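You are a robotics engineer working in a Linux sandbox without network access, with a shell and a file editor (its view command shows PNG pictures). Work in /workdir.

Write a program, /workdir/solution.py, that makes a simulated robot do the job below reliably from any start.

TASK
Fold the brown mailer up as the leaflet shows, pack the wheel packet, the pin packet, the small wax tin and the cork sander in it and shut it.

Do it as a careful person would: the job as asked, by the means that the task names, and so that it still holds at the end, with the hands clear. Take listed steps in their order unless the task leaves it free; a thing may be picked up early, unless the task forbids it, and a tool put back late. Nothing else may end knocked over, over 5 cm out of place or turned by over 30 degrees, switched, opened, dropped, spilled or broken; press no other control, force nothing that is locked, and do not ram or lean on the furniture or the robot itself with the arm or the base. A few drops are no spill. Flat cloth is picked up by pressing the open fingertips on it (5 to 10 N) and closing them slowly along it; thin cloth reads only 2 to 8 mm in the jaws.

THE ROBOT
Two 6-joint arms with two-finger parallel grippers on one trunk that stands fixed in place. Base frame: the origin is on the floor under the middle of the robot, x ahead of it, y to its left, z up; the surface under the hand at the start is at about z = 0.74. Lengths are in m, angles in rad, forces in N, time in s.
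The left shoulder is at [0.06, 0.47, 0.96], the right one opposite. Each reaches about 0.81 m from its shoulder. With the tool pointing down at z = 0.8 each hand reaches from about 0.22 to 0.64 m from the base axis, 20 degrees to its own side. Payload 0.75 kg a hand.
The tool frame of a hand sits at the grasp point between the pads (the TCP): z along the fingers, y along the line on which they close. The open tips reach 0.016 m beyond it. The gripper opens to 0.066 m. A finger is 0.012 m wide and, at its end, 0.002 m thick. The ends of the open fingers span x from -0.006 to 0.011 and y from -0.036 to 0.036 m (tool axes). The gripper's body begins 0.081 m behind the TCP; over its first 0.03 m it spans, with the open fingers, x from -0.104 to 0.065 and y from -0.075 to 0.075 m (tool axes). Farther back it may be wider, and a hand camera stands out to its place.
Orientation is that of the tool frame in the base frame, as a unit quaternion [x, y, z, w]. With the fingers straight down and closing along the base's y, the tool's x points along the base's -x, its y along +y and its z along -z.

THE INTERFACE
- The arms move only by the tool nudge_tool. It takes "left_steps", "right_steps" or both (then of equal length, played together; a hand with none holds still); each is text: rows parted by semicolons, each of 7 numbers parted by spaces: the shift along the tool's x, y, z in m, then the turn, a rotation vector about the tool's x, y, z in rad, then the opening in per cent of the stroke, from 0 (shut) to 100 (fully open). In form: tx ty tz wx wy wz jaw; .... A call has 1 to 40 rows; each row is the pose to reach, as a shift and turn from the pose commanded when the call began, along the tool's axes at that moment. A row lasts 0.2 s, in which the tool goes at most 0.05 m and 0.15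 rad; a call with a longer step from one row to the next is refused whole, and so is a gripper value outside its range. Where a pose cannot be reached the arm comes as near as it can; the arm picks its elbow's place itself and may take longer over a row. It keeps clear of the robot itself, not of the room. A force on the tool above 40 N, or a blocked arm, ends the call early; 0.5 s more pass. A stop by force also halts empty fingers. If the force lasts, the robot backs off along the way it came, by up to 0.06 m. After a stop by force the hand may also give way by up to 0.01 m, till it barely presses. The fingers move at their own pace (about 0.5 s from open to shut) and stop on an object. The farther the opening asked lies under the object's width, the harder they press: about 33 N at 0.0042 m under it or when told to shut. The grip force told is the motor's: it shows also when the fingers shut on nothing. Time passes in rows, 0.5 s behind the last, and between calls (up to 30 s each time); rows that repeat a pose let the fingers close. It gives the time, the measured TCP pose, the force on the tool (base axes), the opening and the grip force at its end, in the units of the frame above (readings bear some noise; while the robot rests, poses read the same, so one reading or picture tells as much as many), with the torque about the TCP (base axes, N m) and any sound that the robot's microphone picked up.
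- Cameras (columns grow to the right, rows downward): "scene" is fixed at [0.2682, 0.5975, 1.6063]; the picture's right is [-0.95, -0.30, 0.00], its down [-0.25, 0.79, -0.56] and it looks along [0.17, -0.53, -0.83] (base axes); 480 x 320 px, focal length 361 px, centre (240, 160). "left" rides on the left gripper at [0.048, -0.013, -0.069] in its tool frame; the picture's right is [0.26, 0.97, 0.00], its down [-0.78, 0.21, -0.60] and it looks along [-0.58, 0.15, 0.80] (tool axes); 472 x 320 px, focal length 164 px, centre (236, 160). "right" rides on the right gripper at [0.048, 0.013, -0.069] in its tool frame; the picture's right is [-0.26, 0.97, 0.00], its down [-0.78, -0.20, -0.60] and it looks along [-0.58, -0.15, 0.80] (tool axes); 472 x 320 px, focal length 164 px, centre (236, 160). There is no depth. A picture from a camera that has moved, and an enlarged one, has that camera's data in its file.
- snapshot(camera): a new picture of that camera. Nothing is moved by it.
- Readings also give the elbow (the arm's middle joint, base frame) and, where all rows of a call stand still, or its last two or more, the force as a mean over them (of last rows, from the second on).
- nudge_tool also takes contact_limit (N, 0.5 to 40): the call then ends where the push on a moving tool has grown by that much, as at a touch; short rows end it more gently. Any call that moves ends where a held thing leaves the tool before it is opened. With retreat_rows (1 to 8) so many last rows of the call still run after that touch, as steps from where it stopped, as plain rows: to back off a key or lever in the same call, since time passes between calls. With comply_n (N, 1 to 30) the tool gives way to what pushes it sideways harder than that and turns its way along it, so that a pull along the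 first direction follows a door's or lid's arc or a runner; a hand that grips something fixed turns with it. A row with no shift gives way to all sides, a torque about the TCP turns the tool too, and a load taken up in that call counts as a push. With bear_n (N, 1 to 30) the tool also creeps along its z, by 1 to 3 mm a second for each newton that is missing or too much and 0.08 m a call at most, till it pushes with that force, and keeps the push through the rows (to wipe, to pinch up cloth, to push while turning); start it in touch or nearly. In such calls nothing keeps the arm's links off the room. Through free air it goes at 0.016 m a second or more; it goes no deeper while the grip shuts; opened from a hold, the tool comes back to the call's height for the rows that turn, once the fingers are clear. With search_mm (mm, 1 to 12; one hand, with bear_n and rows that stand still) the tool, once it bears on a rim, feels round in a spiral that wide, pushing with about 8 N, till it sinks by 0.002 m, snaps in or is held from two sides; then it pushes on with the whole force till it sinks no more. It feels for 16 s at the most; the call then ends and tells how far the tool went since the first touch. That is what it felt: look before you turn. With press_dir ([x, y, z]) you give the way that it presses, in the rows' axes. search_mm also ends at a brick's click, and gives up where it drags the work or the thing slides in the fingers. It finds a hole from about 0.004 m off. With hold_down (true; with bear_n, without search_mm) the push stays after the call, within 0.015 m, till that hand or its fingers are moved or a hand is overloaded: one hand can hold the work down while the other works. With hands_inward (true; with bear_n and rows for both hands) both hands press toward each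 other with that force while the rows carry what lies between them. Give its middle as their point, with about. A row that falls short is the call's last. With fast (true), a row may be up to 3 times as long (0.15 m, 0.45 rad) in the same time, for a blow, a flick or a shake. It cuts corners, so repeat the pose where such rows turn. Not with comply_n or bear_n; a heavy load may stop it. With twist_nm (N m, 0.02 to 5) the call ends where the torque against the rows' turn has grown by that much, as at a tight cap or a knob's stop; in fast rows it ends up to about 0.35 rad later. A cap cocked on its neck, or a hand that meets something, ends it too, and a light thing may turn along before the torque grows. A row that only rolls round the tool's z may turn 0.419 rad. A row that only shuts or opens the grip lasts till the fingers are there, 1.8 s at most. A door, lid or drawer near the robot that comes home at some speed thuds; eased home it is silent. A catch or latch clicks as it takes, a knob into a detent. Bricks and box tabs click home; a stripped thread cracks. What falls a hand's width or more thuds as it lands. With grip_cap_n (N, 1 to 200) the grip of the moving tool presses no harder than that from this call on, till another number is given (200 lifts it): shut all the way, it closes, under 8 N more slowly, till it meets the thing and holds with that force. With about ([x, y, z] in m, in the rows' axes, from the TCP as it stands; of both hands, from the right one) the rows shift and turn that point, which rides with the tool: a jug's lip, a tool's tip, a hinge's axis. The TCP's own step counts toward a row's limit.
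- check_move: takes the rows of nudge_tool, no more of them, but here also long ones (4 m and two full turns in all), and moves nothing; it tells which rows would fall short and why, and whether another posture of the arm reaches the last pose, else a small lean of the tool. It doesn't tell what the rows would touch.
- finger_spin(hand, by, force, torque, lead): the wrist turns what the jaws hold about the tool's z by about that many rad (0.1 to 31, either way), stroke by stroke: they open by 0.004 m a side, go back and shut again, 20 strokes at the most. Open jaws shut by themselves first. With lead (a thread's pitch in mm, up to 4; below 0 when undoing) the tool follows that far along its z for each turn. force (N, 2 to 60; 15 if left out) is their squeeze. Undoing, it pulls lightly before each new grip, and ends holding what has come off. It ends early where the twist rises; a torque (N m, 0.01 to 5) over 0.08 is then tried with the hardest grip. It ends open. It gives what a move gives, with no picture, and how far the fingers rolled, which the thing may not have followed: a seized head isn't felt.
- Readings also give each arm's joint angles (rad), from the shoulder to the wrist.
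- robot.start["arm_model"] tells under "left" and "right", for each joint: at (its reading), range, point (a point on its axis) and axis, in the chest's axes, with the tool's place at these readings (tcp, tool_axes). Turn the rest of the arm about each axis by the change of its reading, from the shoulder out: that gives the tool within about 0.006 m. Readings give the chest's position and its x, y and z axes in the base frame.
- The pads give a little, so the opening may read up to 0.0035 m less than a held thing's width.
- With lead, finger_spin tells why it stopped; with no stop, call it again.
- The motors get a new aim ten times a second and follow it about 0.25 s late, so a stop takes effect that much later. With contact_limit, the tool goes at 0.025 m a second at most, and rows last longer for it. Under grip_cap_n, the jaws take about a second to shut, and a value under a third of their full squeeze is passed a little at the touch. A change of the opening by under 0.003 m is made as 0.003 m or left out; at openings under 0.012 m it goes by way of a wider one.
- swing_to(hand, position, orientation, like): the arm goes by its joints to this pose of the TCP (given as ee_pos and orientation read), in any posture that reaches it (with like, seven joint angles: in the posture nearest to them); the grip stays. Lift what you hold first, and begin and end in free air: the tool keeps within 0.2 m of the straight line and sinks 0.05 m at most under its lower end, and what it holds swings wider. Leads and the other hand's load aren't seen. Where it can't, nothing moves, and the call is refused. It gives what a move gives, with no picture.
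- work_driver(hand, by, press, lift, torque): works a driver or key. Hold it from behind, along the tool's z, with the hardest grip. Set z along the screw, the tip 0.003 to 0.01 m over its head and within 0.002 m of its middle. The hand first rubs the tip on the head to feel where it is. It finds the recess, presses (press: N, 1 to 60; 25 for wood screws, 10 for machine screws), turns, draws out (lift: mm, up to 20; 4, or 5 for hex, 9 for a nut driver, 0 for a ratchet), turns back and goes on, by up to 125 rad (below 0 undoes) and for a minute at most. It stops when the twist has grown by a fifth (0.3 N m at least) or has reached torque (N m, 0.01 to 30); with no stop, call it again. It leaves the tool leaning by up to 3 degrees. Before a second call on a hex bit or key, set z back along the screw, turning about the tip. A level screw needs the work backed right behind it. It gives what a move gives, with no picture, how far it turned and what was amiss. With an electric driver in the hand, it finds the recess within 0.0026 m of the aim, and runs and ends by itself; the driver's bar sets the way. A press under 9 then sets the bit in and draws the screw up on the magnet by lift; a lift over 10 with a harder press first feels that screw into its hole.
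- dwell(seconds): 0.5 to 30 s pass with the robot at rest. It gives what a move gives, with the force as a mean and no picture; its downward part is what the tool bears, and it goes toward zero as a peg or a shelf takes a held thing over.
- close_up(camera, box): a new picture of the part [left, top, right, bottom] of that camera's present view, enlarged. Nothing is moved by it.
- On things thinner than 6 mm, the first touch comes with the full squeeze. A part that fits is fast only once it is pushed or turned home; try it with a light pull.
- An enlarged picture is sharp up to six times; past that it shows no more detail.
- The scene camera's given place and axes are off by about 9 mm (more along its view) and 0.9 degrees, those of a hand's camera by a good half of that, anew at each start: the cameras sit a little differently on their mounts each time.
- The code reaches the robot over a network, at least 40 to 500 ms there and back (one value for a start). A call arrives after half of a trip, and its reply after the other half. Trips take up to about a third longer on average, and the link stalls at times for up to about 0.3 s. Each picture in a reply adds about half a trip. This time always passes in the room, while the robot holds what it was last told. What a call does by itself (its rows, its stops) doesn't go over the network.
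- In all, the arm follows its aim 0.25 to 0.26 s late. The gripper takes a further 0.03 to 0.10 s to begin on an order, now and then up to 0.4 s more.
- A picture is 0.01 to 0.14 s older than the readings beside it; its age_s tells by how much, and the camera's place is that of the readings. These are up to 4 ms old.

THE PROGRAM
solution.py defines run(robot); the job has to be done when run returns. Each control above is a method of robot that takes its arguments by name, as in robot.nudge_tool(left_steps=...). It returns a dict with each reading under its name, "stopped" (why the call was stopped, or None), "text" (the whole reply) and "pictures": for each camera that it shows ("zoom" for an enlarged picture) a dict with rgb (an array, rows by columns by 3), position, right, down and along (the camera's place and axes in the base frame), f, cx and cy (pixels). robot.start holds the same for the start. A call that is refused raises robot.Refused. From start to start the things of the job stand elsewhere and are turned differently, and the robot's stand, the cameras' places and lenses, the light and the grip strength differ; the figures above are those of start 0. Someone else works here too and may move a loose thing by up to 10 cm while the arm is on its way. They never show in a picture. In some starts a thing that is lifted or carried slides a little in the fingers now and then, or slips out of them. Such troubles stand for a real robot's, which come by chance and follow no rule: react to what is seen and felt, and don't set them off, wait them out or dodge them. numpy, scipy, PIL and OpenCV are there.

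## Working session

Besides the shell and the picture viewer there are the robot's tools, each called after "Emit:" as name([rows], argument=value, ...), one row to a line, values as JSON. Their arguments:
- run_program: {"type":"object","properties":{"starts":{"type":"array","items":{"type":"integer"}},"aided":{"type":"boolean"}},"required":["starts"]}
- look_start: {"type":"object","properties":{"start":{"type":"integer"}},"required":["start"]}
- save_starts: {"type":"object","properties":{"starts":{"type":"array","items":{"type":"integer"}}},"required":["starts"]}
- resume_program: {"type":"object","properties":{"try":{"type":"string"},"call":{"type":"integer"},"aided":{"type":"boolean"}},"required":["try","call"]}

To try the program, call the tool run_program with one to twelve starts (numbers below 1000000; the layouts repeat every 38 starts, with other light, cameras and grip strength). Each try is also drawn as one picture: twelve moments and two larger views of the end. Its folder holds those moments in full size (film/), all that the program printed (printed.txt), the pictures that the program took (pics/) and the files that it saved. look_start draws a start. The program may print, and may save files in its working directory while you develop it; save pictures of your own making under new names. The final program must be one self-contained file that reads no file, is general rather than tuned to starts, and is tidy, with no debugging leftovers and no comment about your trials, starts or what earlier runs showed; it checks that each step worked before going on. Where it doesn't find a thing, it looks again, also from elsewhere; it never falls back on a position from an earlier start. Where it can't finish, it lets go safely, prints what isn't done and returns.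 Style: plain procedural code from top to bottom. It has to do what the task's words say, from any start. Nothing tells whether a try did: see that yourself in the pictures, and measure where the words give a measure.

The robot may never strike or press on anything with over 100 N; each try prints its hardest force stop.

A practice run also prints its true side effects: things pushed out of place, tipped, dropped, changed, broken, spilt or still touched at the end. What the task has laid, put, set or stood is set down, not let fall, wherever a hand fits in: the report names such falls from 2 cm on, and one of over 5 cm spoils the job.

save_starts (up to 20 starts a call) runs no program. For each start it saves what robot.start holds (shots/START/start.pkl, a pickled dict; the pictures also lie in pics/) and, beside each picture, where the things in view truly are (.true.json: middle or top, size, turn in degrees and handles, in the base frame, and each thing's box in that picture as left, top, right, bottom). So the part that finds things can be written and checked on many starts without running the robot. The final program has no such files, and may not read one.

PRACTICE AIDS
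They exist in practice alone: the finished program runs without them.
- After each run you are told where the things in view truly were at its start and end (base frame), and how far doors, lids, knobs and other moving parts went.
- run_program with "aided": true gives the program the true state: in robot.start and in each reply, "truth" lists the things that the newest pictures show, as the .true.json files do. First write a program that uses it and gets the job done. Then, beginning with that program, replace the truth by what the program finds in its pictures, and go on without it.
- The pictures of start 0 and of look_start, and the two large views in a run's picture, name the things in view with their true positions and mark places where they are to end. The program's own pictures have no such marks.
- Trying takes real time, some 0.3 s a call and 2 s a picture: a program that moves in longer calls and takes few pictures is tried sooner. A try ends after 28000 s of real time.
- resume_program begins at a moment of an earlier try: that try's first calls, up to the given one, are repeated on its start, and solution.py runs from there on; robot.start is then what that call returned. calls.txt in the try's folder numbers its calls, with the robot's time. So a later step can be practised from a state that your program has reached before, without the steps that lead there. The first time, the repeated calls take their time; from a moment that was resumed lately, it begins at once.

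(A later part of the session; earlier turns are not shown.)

Emit:
run_program(starts=[7,9,12,26,28,36], aided=true)

```text
start 7: the program ran to its end; ended at 145 s after 74 calls; force stops 0; side effects: none; picture: runs/064_start7/film.png
truly, at the start (base frame, m): brown mailer middle [0.469, 0.289, 0.741], turned -88.0 degrees; wheel packet middle [0.523, -0.006, 0.765], turned -6.0 degrees; brown mailer inside top [0.473, 0.289, 0.743], turned -88.0 degrees; pin packet middle [0.521, -0.078, 0.765], turned 7.0 degrees; small wax tin middle [0.429, -0.006, 0.765], turned -90.0 degrees; cork sander middle [0.429, -0.078, 0.765], turned -12.0 degrees; brown mailer front wall middle [0.384, 0.286, 0.741], turned to 0.0 degrees (shut 90.0, open 0.0); brown mailer right front ear middle [0.39, 0.171, 0.741], turned to -0.0 degrees (shut 90.0, open 0.0); brown mailer left front ear middle [0.38, 0.4, 0.741], turned to -0.0 degrees (shut 90.0, open 0.0); brown mailer right outer wall middle [0.474, 0.167, 0.741], turned to -0.0 degrees (shut 90.0, open 0.0); brown mailer back wall middle [0.555, 0.293, 0.741], turned to -0.0 degrees (shut 90.0, open 0.0); brown mailer left outer wall middle [0.464, 0.412, 0.741], turned to -0.0 degrees (shut 90.0, open 0.0); brown mailer right wall top middle [0.476, 0.134, 0.741], turned to 0.0 degrees (shut 90.0, open 0.0); brown mailer left wall top middle [0.463, 0.444, 0.741], turned to 0.0 degrees (shut 90.0, open 0.0); brown mailer right back ear middle [0.558, 0.178, 0.741], turned to 0.0 degrees (shut 90.0, open 0.0); goods board middle [0.475, -0.04, 0.748], turned -90.0 degrees
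truly, at the end (base frame, m): brown mailer middle [0.469, 0.289, 0.741], turned -88.0 degrees; wheel packet middle [0.523, -0.006, 0.765], turned -6.0 degrees; brown mailer inside top [0.473, 0.289, 0.743], turned -88.0 degrees; pin packet middle [0.521, -0.078, 0.765], turned 7.0 degrees; small wax tin middle [0.429, -0.006, 0.765], turned -90.0 degrees; cork sander middle [0.429, -0.078, 0.765], turned -12.0 degrees; goods board middle [0.475, -0.04, 0.748], turned -90.0 degrees; brown mailer right inner wall middle [0.477, 0.103, 0.741], turned to 0.0 degrees (shut 90.0, open 0.0); brown mailer right wall top middle [0.476, 0.134, 0.741], turned to 0.0 degrees (shut 90.0, open 0.0); brown mailer right front ear middle [0.39, 0.171, 0.741], turned to -0.0 degrees (shut 90.0, open 0.0); brown mailer right outer wall middle [0.474, 0.167, 0.741], turned to -0.0 degrees (shut 90.0, open 0.0); brown mailer left front ear middle [0.38, 0.4, 0.741], turned to -0.0 degrees (shut 90.0, open 0.0); brown mailer left wall top middle [0.463, 0.444, 0.741], turned to 0.0 degrees (shut 90.0, open 0.0); brown mailer left outer wall middle [0.464, 0.412, 0.741], turned to -0.0 degrees (shut 90.0, open 0.0); brown mailer left inner wall middle [0.462, 0.476, 0.741], turned to 0.0 degrees (shut 90.0, open 0.0); brown mailer front wall middle [0.384, 0.286, 0.741], turned to 0.0 degrees (shut 90.0, open 0.0)
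truly, parts that move: brown mailer front wall turns from 90 (shut) to 0 (open) degrees: 0 at the start, 0 to 0 on the way, 0 at the end; brown mailer right front ear turns from 90 (shut) to 0 (open) degrees: -0 at the start, -0 to -0 on the way, -0 at the end; brown mailer left front ear turns from 90 (shut) to 0 (open) degrees: -0 at the start, -0 to -0 on the way, -0 at the end; brown mailer right outer wall turns from 90 (shut) to 0 (open) degrees: -0 at the start, -0 to -0 on the way, -0 at the end; brown mailer back wall turns from 90 (shut) to 0 (open) degrees: -0 at the start, -0 to -0 on the way, -0 at the end; brown mailer left outer wall turns from 90 (shut) to 0 (open) degrees: -0 at the start, -0 to -0 on the way, -0 at the end; brown mailer right wall top turns from 90 (shut) to 0 (open) degrees: 0 at the start, 0 to 0 on the way, 0 at the end; brown mailer left wall top turns from 90 (shut) to 0 (open) degrees: 0 at the start, 0 to 0 on the way, 0 at the end

start 9: the program ran to its end; ended at 153 s after 77 calls; force stops 0; side effects: none; picture: runs/064_start9/film.png
truly, at the start (base frame, m): brown mailer middle [0.399, 0.287, 0.741], turned -67.0 degrees; wheel packet middle [0.457, -0.064, 0.765], turned 101.0 degrees; brown mailer inside top [0.403, 0.288, 0.743], turned -67.0 degrees; pin packet middle [0.526, -0.045, 0.765], turned 114.0 degrees; small wax tin middle [0.484, -0.154, 0.765], turned 17.0 degrees; cork sander middle [0.553, -0.133, 0.765], turned 95.0 degrees; brown mailer front wall middle [0.321, 0.253, 0.741], turned to 0.0 degrees (shut 90.0, open 0.0); brown mailer right front ear middle [0.368, 0.148, 0.741], turned to -0.0 degrees (shut 90.0, open 0.0); brown mailer right outer wall middle [0.448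, 0.174, 0.741], turned to -0.0 degrees (shut 90.0, open 0.0); brown mailer left front ear middle [0.276, 0.359, 0.741], turned to -0.0 degrees (shut 90.0, open 0.0); brown mailer right wall top middle [0.461, 0.144, 0.741], turned to 0.0 degrees (shut 90.0, open 0.0); brown mailer back wall middle [0.478, 0.321, 0.741], turned to -0.0 degrees (shut 90.0, open 0.0); brown mailer left outer wall middle [0.351, 0.399, 0.741], turned to -0.0 degrees (shut 90.0, open 0.0); brown mailer right inner wall middle [0.473, 0.115, 0.741], turned to 0.0 degrees (shut 90.0, open 0.0); brown mailer right back ear middle [0.522, 0.215, 0.741], turned to 0.0 degrees (shut 90.0, open 0.0); brown mailer left wall top middle [0.338, 0.429, 0.741], turned to 0.0 degrees (shut 90.0, open 0.0)
truly, at the end (base frame, m): brown mailer middle [0.399, 0.287, 0.741], turned -67.0 degrees; wheel packet middle [0.457, -0.064, 0.765], turned 101.0 degrees; brown mailer inside top [0.403, 0.288, 0.743], turned -67.0 degrees; pin packet middle [0.526, -0.045, 0.765], turned 114.0 degrees; small wax tin middle [0.484, -0.154, 0.765], turned 17.0 degrees; cork sander middle [0.553, -0.133, 0.765], turned 95.0 degrees; goods board middle [0.503, -0.1, 0.748], turned 17.0 degrees; brown mailer left wall top middle [0.338, 0.429, 0.741], turned to 0.0 degrees (shut 90.0, open 0.0); brown mailer left outer wall middle [0.351, 0.399, 0.741], turned to -0.0 degrees (shut 90.0, open 0.0); brown mailer left inner wall middle [0.325, 0.458, 0.741], turned to 0.0 degrees (shut 90.0, open 0.0); brown mailer left front ear middle [0.276, 0.359, 0.741], turned to -0.0 degrees (shut 90.0, open 0.0); brown mailer right inner wall middle [0.473, 0.115, 0.741], turned to 0.0 degrees (shut 90.0, open 0.0); brown mailer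 left back ear middle [0.431, 0.425, 0.741], turned to 0.0 degrees (shut 90.0, open 0.0); brown mailer right wall top middle [0.461, 0.144, 0.741], turned to 0.0 degrees (shut 90.0, open 0.0); brown mailer front wall middle [0.321, 0.253, 0.741], turned to 0.0 degrees (shut 90.0, open 0.0); brown mailer back wall middle [0.478, 0.321, 0.741], turned to -0.0 degrees (shut 90.0, open 0.0)
truly, parts that move: brown mailer front wall turns from 90 (shut) to 0 (open) degrees: 0 at the start, 0 to 0 on the way, 0 at the end; brown mailer right front ear turns from 90 (shut) to 0 (open) degrees: -0 at the start, -0 to -0 on the way, -0 at the end; brown mailer right outer wall turns from 90 (shut) to 0 (open) degrees: -0 at the start, -0 to -0 on the way, -0 at the end; brown mailer left front ear turns from 90 (shut) to 0 (open) degrees: -0 at the start, -0 to -0 on the way, -0 at the end; brown mailer right wall top turns from 90 (shut) to 0 (open) degrees: 0 at the start, 0 to 0 on the way, 0 at the end; brown mailer back wall turns from 90 (shut) to 0 (open) degrees: -0 at the start, -0 to -0 on the way, -0 at the end; brown mailer left outer wall turns from 90 (shut) to 0 (open) degrees: -0 at the start, -0 to -0 on the way, -0 at the end; brown mailer right inner wall turns from 90 (shut) to 0 (open) degrees: 0 at the start, 0 to 0 on the way, 0 at the end

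start 12: the program ran to its end; ended at 152 s after 80 calls; force stops 0; side effects: none; picture: runs/064_start12/film.png
truly, at the start (base frame, m): brown mailer middle [0.334, 0.33, 0.741], turned -108.0 degrees; wheel packet middle [0.386, -0.112, 0.765], turned -132.0 degrees; brown mailer inside top [0.338, 0.329, 0.743], turned -108.0 degrees; pin packet middle [0.329, -0.067, 0.765], turned -119.0 degrees; small wax tin middle [0.442, -0.036, 0.765], turned 144.0 degrees; cork sander middle [0.384, 0.007, 0.765], turned -138.0 degrees; goods board middle [0.387, -0.053, 0.748], turned 144.0 degrees; brown mailer back wall middle [0.415, 0.304, 0.741], turned to -0.0 degrees (shut 90.0, open 0.0); brown mailer right outer wall middle [0.296, 0.214, 0.741], turned to -0.0 degrees (shut 90.0, open 0.0); brown mailer front wall middle [0.253, 0.357, 0.741], turned to 0.0 degrees (shut 90.0, open 0.0); brown mailer right back ear middle [0.378, 0.195, 0.741], turned to 0.0 degrees (shut 90.0, open 0.0); brown mailer right wall top middle [0.286, 0.183, 0.741], turned to 0.0 degrees (shut 90.0, open 0.0); brown mailer right front ear middle [0.218, 0.247, 0.741], turned to -0.0 degrees (shut 90.0, open 0.0); brown mailer left outer wall middle [0.372, 0.447, 0.741], turned to -0.0 degrees (shut 90.0, open 0.0); brown mailer right inner wall middle [0.276, 0.153, 0.741], turned to 0.0 degrees (shut 90.0, open 0.0); brown mailer left back ear middle [0.449, 0.413, 0.741], turned to 0.0 degrees (shut 90.0, open 0.0)
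truly, at the end (base frame, m): brown mailer middle [0.334, 0.33, 0.741], turned -108.0 degrees; wheel packet middle [0.386, -0.112, 0.765], turned -132.0 degrees; brown mailer inside top [0.338, 0.329, 0.743], turned -108.0 degrees; pin packet middle [0.329, -0.067, 0.765], turned -119.0 degrees; small wax tin middle [0.442, -0.036, 0.765], turned 144.0 degrees; cork sander middle [0.384, 0.007, 0.765], turned -138.0 degrees; goods board middle [0.387, -0.053, 0.748], turned 144.0 degrees; brown mailer right inner wall middle [0.276, 0.153, 0.741], turned to 0.0 degrees (shut 90.0, open 0.0); brown mailer right back ear middle [0.378, 0.195, 0.741], turned to 0.0 degrees (shut 90.0, open 0.0); brown mailer right lid wing middle [0.464, 0.179, 0.741], turned to 0.0 degrees (shut 90.0, open 0.0); brown mailer right wall top middle [0.286, 0.183, 0.741], turned to 0.0 degrees (shut 90.0, open 0.0); brown mailer right outer wall middle [0.296, 0.214, 0.741], turned to -0.0 degrees (shut 90.0, open 0.0); brown mailer left outer wall middle [0.372, 0.447, 0.741], turned to -0.0 degrees (shut 90.0, open 0.0); brown mailer left front ear middle [0.289, 0.466, 0.741], turned to -0.0 degrees (shut 90.0, open 0.0); brown mailer left wall top middle [0.382, 0.478, 0.741], turned to 0.0 degrees (shut 90.0, open 0.0); brown mailer front wall middle [0.253, 0.357, 0.741], turned to 0.0 degrees (shut 90.0, open 0.0)
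truly, parts that move: brown mailer back wall turns from 90 (shut) to 0 (open) degrees: -0 at the start, -0 to -0 on the way, -0 at the end; brown mailer right outer wall turns from 90 (shut) to 0 (open) degrees: -0 at the start, -0 to -0 on the way, -0 at the end; brown mailer front wall turns from 90 (shut) to 0 (open) degrees: 0 at the start, 0 to 0 on the way, 0 at the end; brown mailer right back ear turns from 90 (shut) to 0 (open) degrees: 0 at the start, 0 to 0 on the way, 0 at the end; brown mailer right wall top turns from 90 (shut) to 0 (open) degrees: 0 at the start, 0 to 0 on the way, 0 at the end; brown mailer right front ear turns from 90 (shut) to 0 (open) degrees: -0 at the start, -0 to -0 on the way, -0 at the end; brown mailer left outer wall turns from 90 (shut) to 0 (open) degrees: -0 at the start, -0 to -0 on the way, -0 at the end; brown mailer right inner wall turns from 90 (shut) to 0 (open) degrees: 0 at the start, 0 to 0 on the way, 0 at the end

start 26: the program ran to its end; ended at 158 s after 77 calls; force stops 0; side effects: none; picture: runs/064_start26/film.png
truly, at the start (base frame, m): brown mailer middle [0.45, 0.256, 0.741], turned -56.0 degrees; wheel packet middle [0.519, -0.014, 0.765], turned -3.0 degrees; brown mailer inside top [0.453, 0.258, 0.743], turned -56.0 degrees; pin packet middle [0.521, -0.086, 0.765], turned 10.0 degrees; small wax tin middle [0.425, -0.019, 0.765], turned -87.0 degrees; cork sander middle [0.429, -0.091, 0.765], turned -9.0 degrees; brown mailer front wall middle [0.379, 0.209, 0.741], turned to 0.0 degrees (shut 90.0, open 0.0); brown mailer right front ear middle [0.443, 0.114, 0.741], turned to -0.0 degrees (shut 90.0, open 0.0); brown mailer left front ear middle [0.316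, 0.305, 0.741], turned to -0.0 degrees (shut 90.0, open 0.0); brown mailer right outer wall middle [0.518, 0.154, 0.741], turned to -0.0 degrees (shut 90.0, open 0.0); goods board middle [0.473, -0.05, 0.748], turned -87.0 degrees; brown mailer left outer wall middle [0.382, 0.358, 0.741], turned to -0.0 degrees (shut 90.0, open 0.0); brown mailer right wall top middle [0.536, 0.127, 0.741], turned to 0.0 degrees (shut 90.0, open 0.0); brown mailer back wall middle [0.521, 0.304, 0.741], turned to -0.0 degrees (shut 90.0, open 0.0); brown mailer left wall top middle [0.364, 0.385, 0.741], turned to 0.0 degrees (shut 90.0, open 0.0); brown mailer right inner wall middle [0.553, 0.101, 0.741], turned to 0.0 degrees (shut 90.0, open 0.0)
truly, at the end (base frame, m): brown mailer middle [0.45, 0.256, 0.741], turned -56.0 degrees; wheel packet middle [0.519, -0.014, 0.765], turned -3.0 degrees; brown mailer inside top [0.453, 0.258, 0.743], turned -56.0 degrees; pin packet middle [0.521, -0.086, 0.765], turned 10.0 degrees; small wax tin middle [0.425, -0.019, 0.765], turned -87.0 degrees; cork sander middle [0.429, -0.091, 0.765], turned -9.0 degrees; goods board middle [0.473, -0.05, 0.748], turned -87.0 degrees; brown mailer right front ear middle [0.443, 0.114, 0.741], turned to -0.0 degrees (shut 90.0, open 0.0); brown mailer right inner wall middle [0.553, 0.101, 0.741], turned to 0.0 degrees (shut 90.0, open 0.0); brown mailer left inner wall middle [0.346, 0.412, 0.741], turned to 0.0 degrees (shut 90.0, open 0.0); brown mailer left wall top middle [0.364, 0.385, 0.741], turned to 0.0 degrees (shut 90.0, open 0.0); brown mailer right wall top middle [0.536, 0.127, 0.741], turned to 0.0 degrees (shut 90.0, open 0.0); brown mailer left outer wall middle [0.382, 0.358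, 0.741], turned to -0.0 degrees (shut 90.0, open 0.0); brown mailer right outer wall middle [0.518, 0.154, 0.741], turned to -0.0 degrees (shut 90.0, open 0.0); brown mailer left front ear middle [0.316, 0.305, 0.741], turned to -0.0 degrees (shut 90.0, open 0.0); brown mailer left back ear middle [0.456, 0.398, 0.741], turned to 0.0 degrees (shut 90.0, open 0.0)
truly, parts that move: brown mailer front wall turns from 90 (shut) to 0 (open) degrees: 0 at the start, 0 to 0 on the way, 0 at the end; brown mailer right front ear turns from 90 (shut) to 0 (open) degrees: -0 at the start, -0 to -0 on the way, -0 at the end; brown mailer left front ear turns from 90 (shut) to 0 (open) degrees: -0 at the start, -0 to -0 on the way, -0 at the end; brown mailer right outer wall turns from 90 (shut) to 0 (open) degrees: -0 at the start, -0 to -0 on the way, -0 at the end; brown mailer left outer wall turns from 90 (shut) to 0 (open) degrees: -0 at the start, -0 to -0 on the way, -0 at the end; brown mailer right wall top turns from 90 (shut) to 0 (open) degrees: 0 at the start, 0 to 0 on the way, 0 at the end; brown mailer back wall turns from 90 (shut) to 0 (open) degrees: -0 at the start, -0 to -0 on the way, -0 at the end; brown mailer left wall top turns from 90 (shut) to 0 (open) degrees: 0 at the start, 0 to 0 on the way, 0 at the end

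start 28: the program ran to its end; ended at 157 s after 80 calls; force stops 0; side effects: none; picture: runs/064_start28/film.png
truly, at the start (base frame, m): brown mailer middle [0.343, 0.082, 0.741], turned -127.0 degrees; wheel packet middle [0.423, -0.213, 0.765], turned -54.0 degrees; brown mailer inside top [0.346, 0.08, 0.743], turned -127.0 degrees; pin packet middle [0.369, -0.259, 0.765], turned -41.0 degrees; small wax tin middle [0.36, -0.143, 0.765], turned -138.0 degrees; cork sander middle [0.307, -0.191, 0.765], turned -60.0 degrees; goods board middle [0.366, -0.2, 0.748], turned -138.0 degrees; brown mailer back wall middle [0.412, 0.031, 0.741], turned to -0.0 degrees (shut 90.0, open 0.0); brown mailer right lid wing middle [0.419, -0.102, 0.741], turned to 0.0 degrees (shut 90.0, open 0.0); brown mailer front wall middle [0.275, 0.133, 0.741], turned to 0.0 degrees (shut 90.0, open 0.0); brown mailer right outer wall middle [0.27, -0.016, 0.741], turned to -0.0 degrees (shut 90.0, open 0.0); brown mailer right back ear middle [0.342, -0.06, 0.741], turned to 0.0 degrees (shut 90.0, open 0.0); brown mailer left outer wall middle [0.416, 0.18, 0.741], turned to -0.0 degrees (shut 90.0, open 0.0); brown mailer right wall top middle [0.251, -0.042, 0.741], turned to 0.0 degrees (shut 90.0, open 0.0); brown mailer left back ear middle [0.479, 0.124, 0.741], turned to 0.0 degrees (shut 90.0, open 0.0); brown mailer lid middle [0.479, -0.019, 0.741], turned to -0.0 degrees (shut 90.0, open 0.0)
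truly, at the end (base frame, m): brown mailer middle [0.343, 0.082, 0.741], turned -127.0 degrees; wheel packet middle [0.423, -0.213, 0.765], turned -54.0 degrees; brown mailer inside top [0.346, 0.08, 0.743], turned -127.0 degrees; pin packet middle [0.369, -0.259, 0.765], turned -41.0 degrees; small wax tin middle [0.36, -0.143, 0.765], turned -138.0 degrees; cork sander middle [0.307, -0.191, 0.765], turned -60.0 degrees; goods board middle [0.366, -0.2, 0.748], turned -138.0 degrees; brown mailer right back ear middle [0.342, -0.06, 0.741], turned to 0.0 degrees (shut 90.0, open 0.0); brown mailer right inner wall middle [0.232, -0.068, 0.741], turned to 0.0 degrees (shut 90.0, open 0.0); brown mailer right lid wing middle [0.419, -0.102, 0.741], turned to 0.0 degrees (shut 90.0, open 0.0); brown mailer right wall top middle [0.251, -0.042, 0.741], turned to 0.0 degrees (shut 90.0, open 0.0); brown mailer right outer wall middle [0.27, -0.016, 0.741], turned to -0.0 degrees (shut 90.0, open 0.0); brown mailer lid middle [0.479, -0.019, 0.741], turned to -0.0 degrees (shut 90.0, open 0.0); brown mailer right front ear middle [0.207, 0.04, 0.741], turned to -0.0 degrees (shut 90.0, open 0.0); brown mailer back wall middle [0.412, 0.031, 0.741], turned to -0.0 degrees (shut 90.0, open 0.0); brown mailer tuck flap middle [0.544, -0.067, 0.741], turned to -0.0 degrees (shut 90.0, open 0.0)
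truly, parts that move: brown mailer back wall turns from 90 (shut) to 0 (open) degrees: -0 at the start, -0 to -0 on the way, -0 at the end; brown mailer right lid wing turns from 90 (shut) to 0 (open) degrees: 0 at the start, 0 to 0 on the way, 0 at the end; brown mailer front wall turns from 90 (shut) to 0 (open) degrees: 0 at the start, 0 to 0 on the way, 0 at the end; brown mailer right outer wall turns from 90 (shut) to 0 (open) degrees: -0 at the start, -0 to -0 on the way, -0 at the end; brown mailer right back ear turns from 90 (shut) to 0 (open) degrees: 0 at the start, 0 to 0 on the way, 0 at the end; brown mailer left outer wall turns from 90 (shut) to 0 (open) degrees: -0 at the start, -0 to -0 on the way, -0 at the end; brown mailer right wall top turns from 90 (shut) to 0 (open) degrees: 0 at the start, 0 to 0 on the way, 0 at the end; brown mailer left back ear turns from 90 (shut) to 0 (open) degrees: 0 at the start, 0 to 0 on the way, 0 at the end

start 36: the program ran to its end; ended at 163 s after 80 calls; force stops 0; side effects: none; picture: runs/064_start36/film.png
truly, at the start (base frame, m): brown mailer middle [0.33, 0.13, 0.741], turned -84.0 degrees; wheel packet middle [0.423, -0.206, 0.765], turned -6.0 degrees; brown mailer inside top [0.334, 0.13, 0.743], turned -84.0 degrees; pin packet middle [0.421, -0.278, 0.765], turned 7.0 degrees; small wax tin middle [0.329, -0.206, 0.765], turned -90.0 degrees; cork sander middle [0.329, -0.278, 0.765], turned -12.0 degrees; goods board middle [0.375, -0.24, 0.748], turned -90.0 degrees; brown mailer right outer wall middle [0.343, 0.008, 0.741], turned to -0.0 degrees (shut 90.0, open 0.0); brown mailer right back ear middle [0.426, 0.024, 0.741], turned to 0.0 degrees (shut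 90.0, open 0.0); brown mailer back wall middle [0.416, 0.139, 0.741], turned to -0.0 degrees (shut 90.0, open 0.0); brown mailer right wall top middle [0.346, -0.024, 0.741], turned to 0.0 degrees (shut 90.0, open 0.0); brown mailer right front ear middle [0.258, 0.007, 0.741], turned to -0.0 degrees (shut 90.0, open 0.0); brown mailer front wall middle [0.246, 0.121, 0.741], turned to 0.0 degrees (shut 90.0, open 0.0); brown mailer right inner wall middle [0.35, -0.056, 0.741], turned to 0.0 degrees (shut 90.0, open 0.0); brown mailer right lid wing middle [0.51, 0.045, 0.741], turned to 0.0 degrees (shut 90.0, open 0.0); brown mailer lid middle [0.499, 0.147, 0.741], turned to -0.0 degrees (shut 90.0, open 0.0)
truly, at the end (base frame, m): brown mailer middle [0.33, 0.13, 0.741], turned -84.0 degrees; wheel packet middle [0.423, -0.206, 0.765], turned -6.0 degrees; brown mailer inside top [0.334, 0.13, 0.743], turned -84.0 degrees; pin packet middle [0.421, -0.278, 0.765], turned 7.0 degrees; small wax tin middle [0.329, -0.206, 0.765], turned -90.0 degrees; cork sander middle [0.329, -0.278, 0.765], turned -12.0 degrees; goods board middle [0.375, -0.24, 0.748], turned -90.0 degrees; brown mailer right inner wall middle [0.35, -0.056, 0.741], turned to 0.0 degrees (shut 90.0, open 0.0); brown mailer right wall top middle [0.346, -0.024, 0.741], turned to 0.0 degrees (shut 90.0, open 0.0); brown mailer left inner wall middle [0.311, 0.316, 0.741], turned to 0.0 degrees (shut 90.0, open 0.0); brown mailer left wall top middle [0.314, 0.284, 0.741], turned to 0.0 degrees (shut 90.0, open 0.0); brown mailer right outer wall middle [0.343, 0.008, 0.741], turned to -0.0 degrees (shut 90.0, open 0.0); brown mailer right front ear middle [0.258, 0.007, 0.741], turned to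 -0.0 degrees (shut 90.0, open 0.0); brown mailer left outer wall middle [0.318, 0.252, 0.741], turned to -0.0 degrees (shut 90.0, open 0.0); brown mailer left back ear middle [0.402, 0.253, 0.741], turned to 0.0 degrees (shut 90.0, open 0.0); brown mailer left front ear middle [0.235, 0.235, 0.741], turned to -0.0 degrees (shut 90.0, open 0.0)
truly, parts that move: brown mailer right outer wall turns from 90 (shut) to 0 (open) degrees: -0 at the start, -0 to -0 on the way, -0 at the end; brown mailer right back ear turns from 90 (shut) to 0 (open) degrees: 0 at the start, 0 to 0 on the way, 0 at the end; brown mailer back wall turns from 90 (shut) to 0 (open) degrees: -0 at the start, -0 to -0 on the way, -0 at the end; brown mailer right wall top turns from 90 (shut) to 0 (open) degrees: 0 at the start, 0 to 0 on the way, 0 at the end; brown mailer right front ear turns from 90 (shut) to 0 (open) degrees: -0 at the start, -0 to -0 on the way, -0 at the end; brown mailer front wall turns from 90 (shut) to 0 (open) degrees: 0 at the start, 0 to 0 on the way, 0 at the end; brown mailer right inner wall turns from 90 (shut) to 0 (open) degrees: 0 at the start, 0 to 0 on the way, 0 at the end; brown mailer right lid wing turns from 90 (shut) to 0 (open) degrees: 0 at the start, 0 to 0 on the way, 0 at the end
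```

```bash
cd /workdir; ls; wc -l dev/*.py
```

```text
__pycache__
dev
pics
runs
shots
solution.py
start0
  174 dev/arm.py
  139 dev/base.py
   38 dev/clear.py
   32 dev/dbg.py
   23 dev/exp.py
   27 dev/exp_ears.py
   63 dev/exp_full.py
   35 dev/exp_walls.py
   47 dev/exp_wrap.py
   28 dev/exp_wrap2.py
   29 dev/exp_wrap3.py
   33 dev/exph.py
   18 dev/feas.py
   73 dev/flatfit.py
   56 dev/fold2.py
   24 dev/head.py
   51 dev/kin.py
    5 dev/ld.py
   89 dev/lid.py
    6 dev/matplotlib_free.py
   94 dev/mock.py
   46 dev/model.py
  153 dev/moves.py
   15 dev/plot.py
   16 dev/sheet.py
  100 dev/steps.py
   14 dev/top.py
   35 dev/view.py
 1463 total
```

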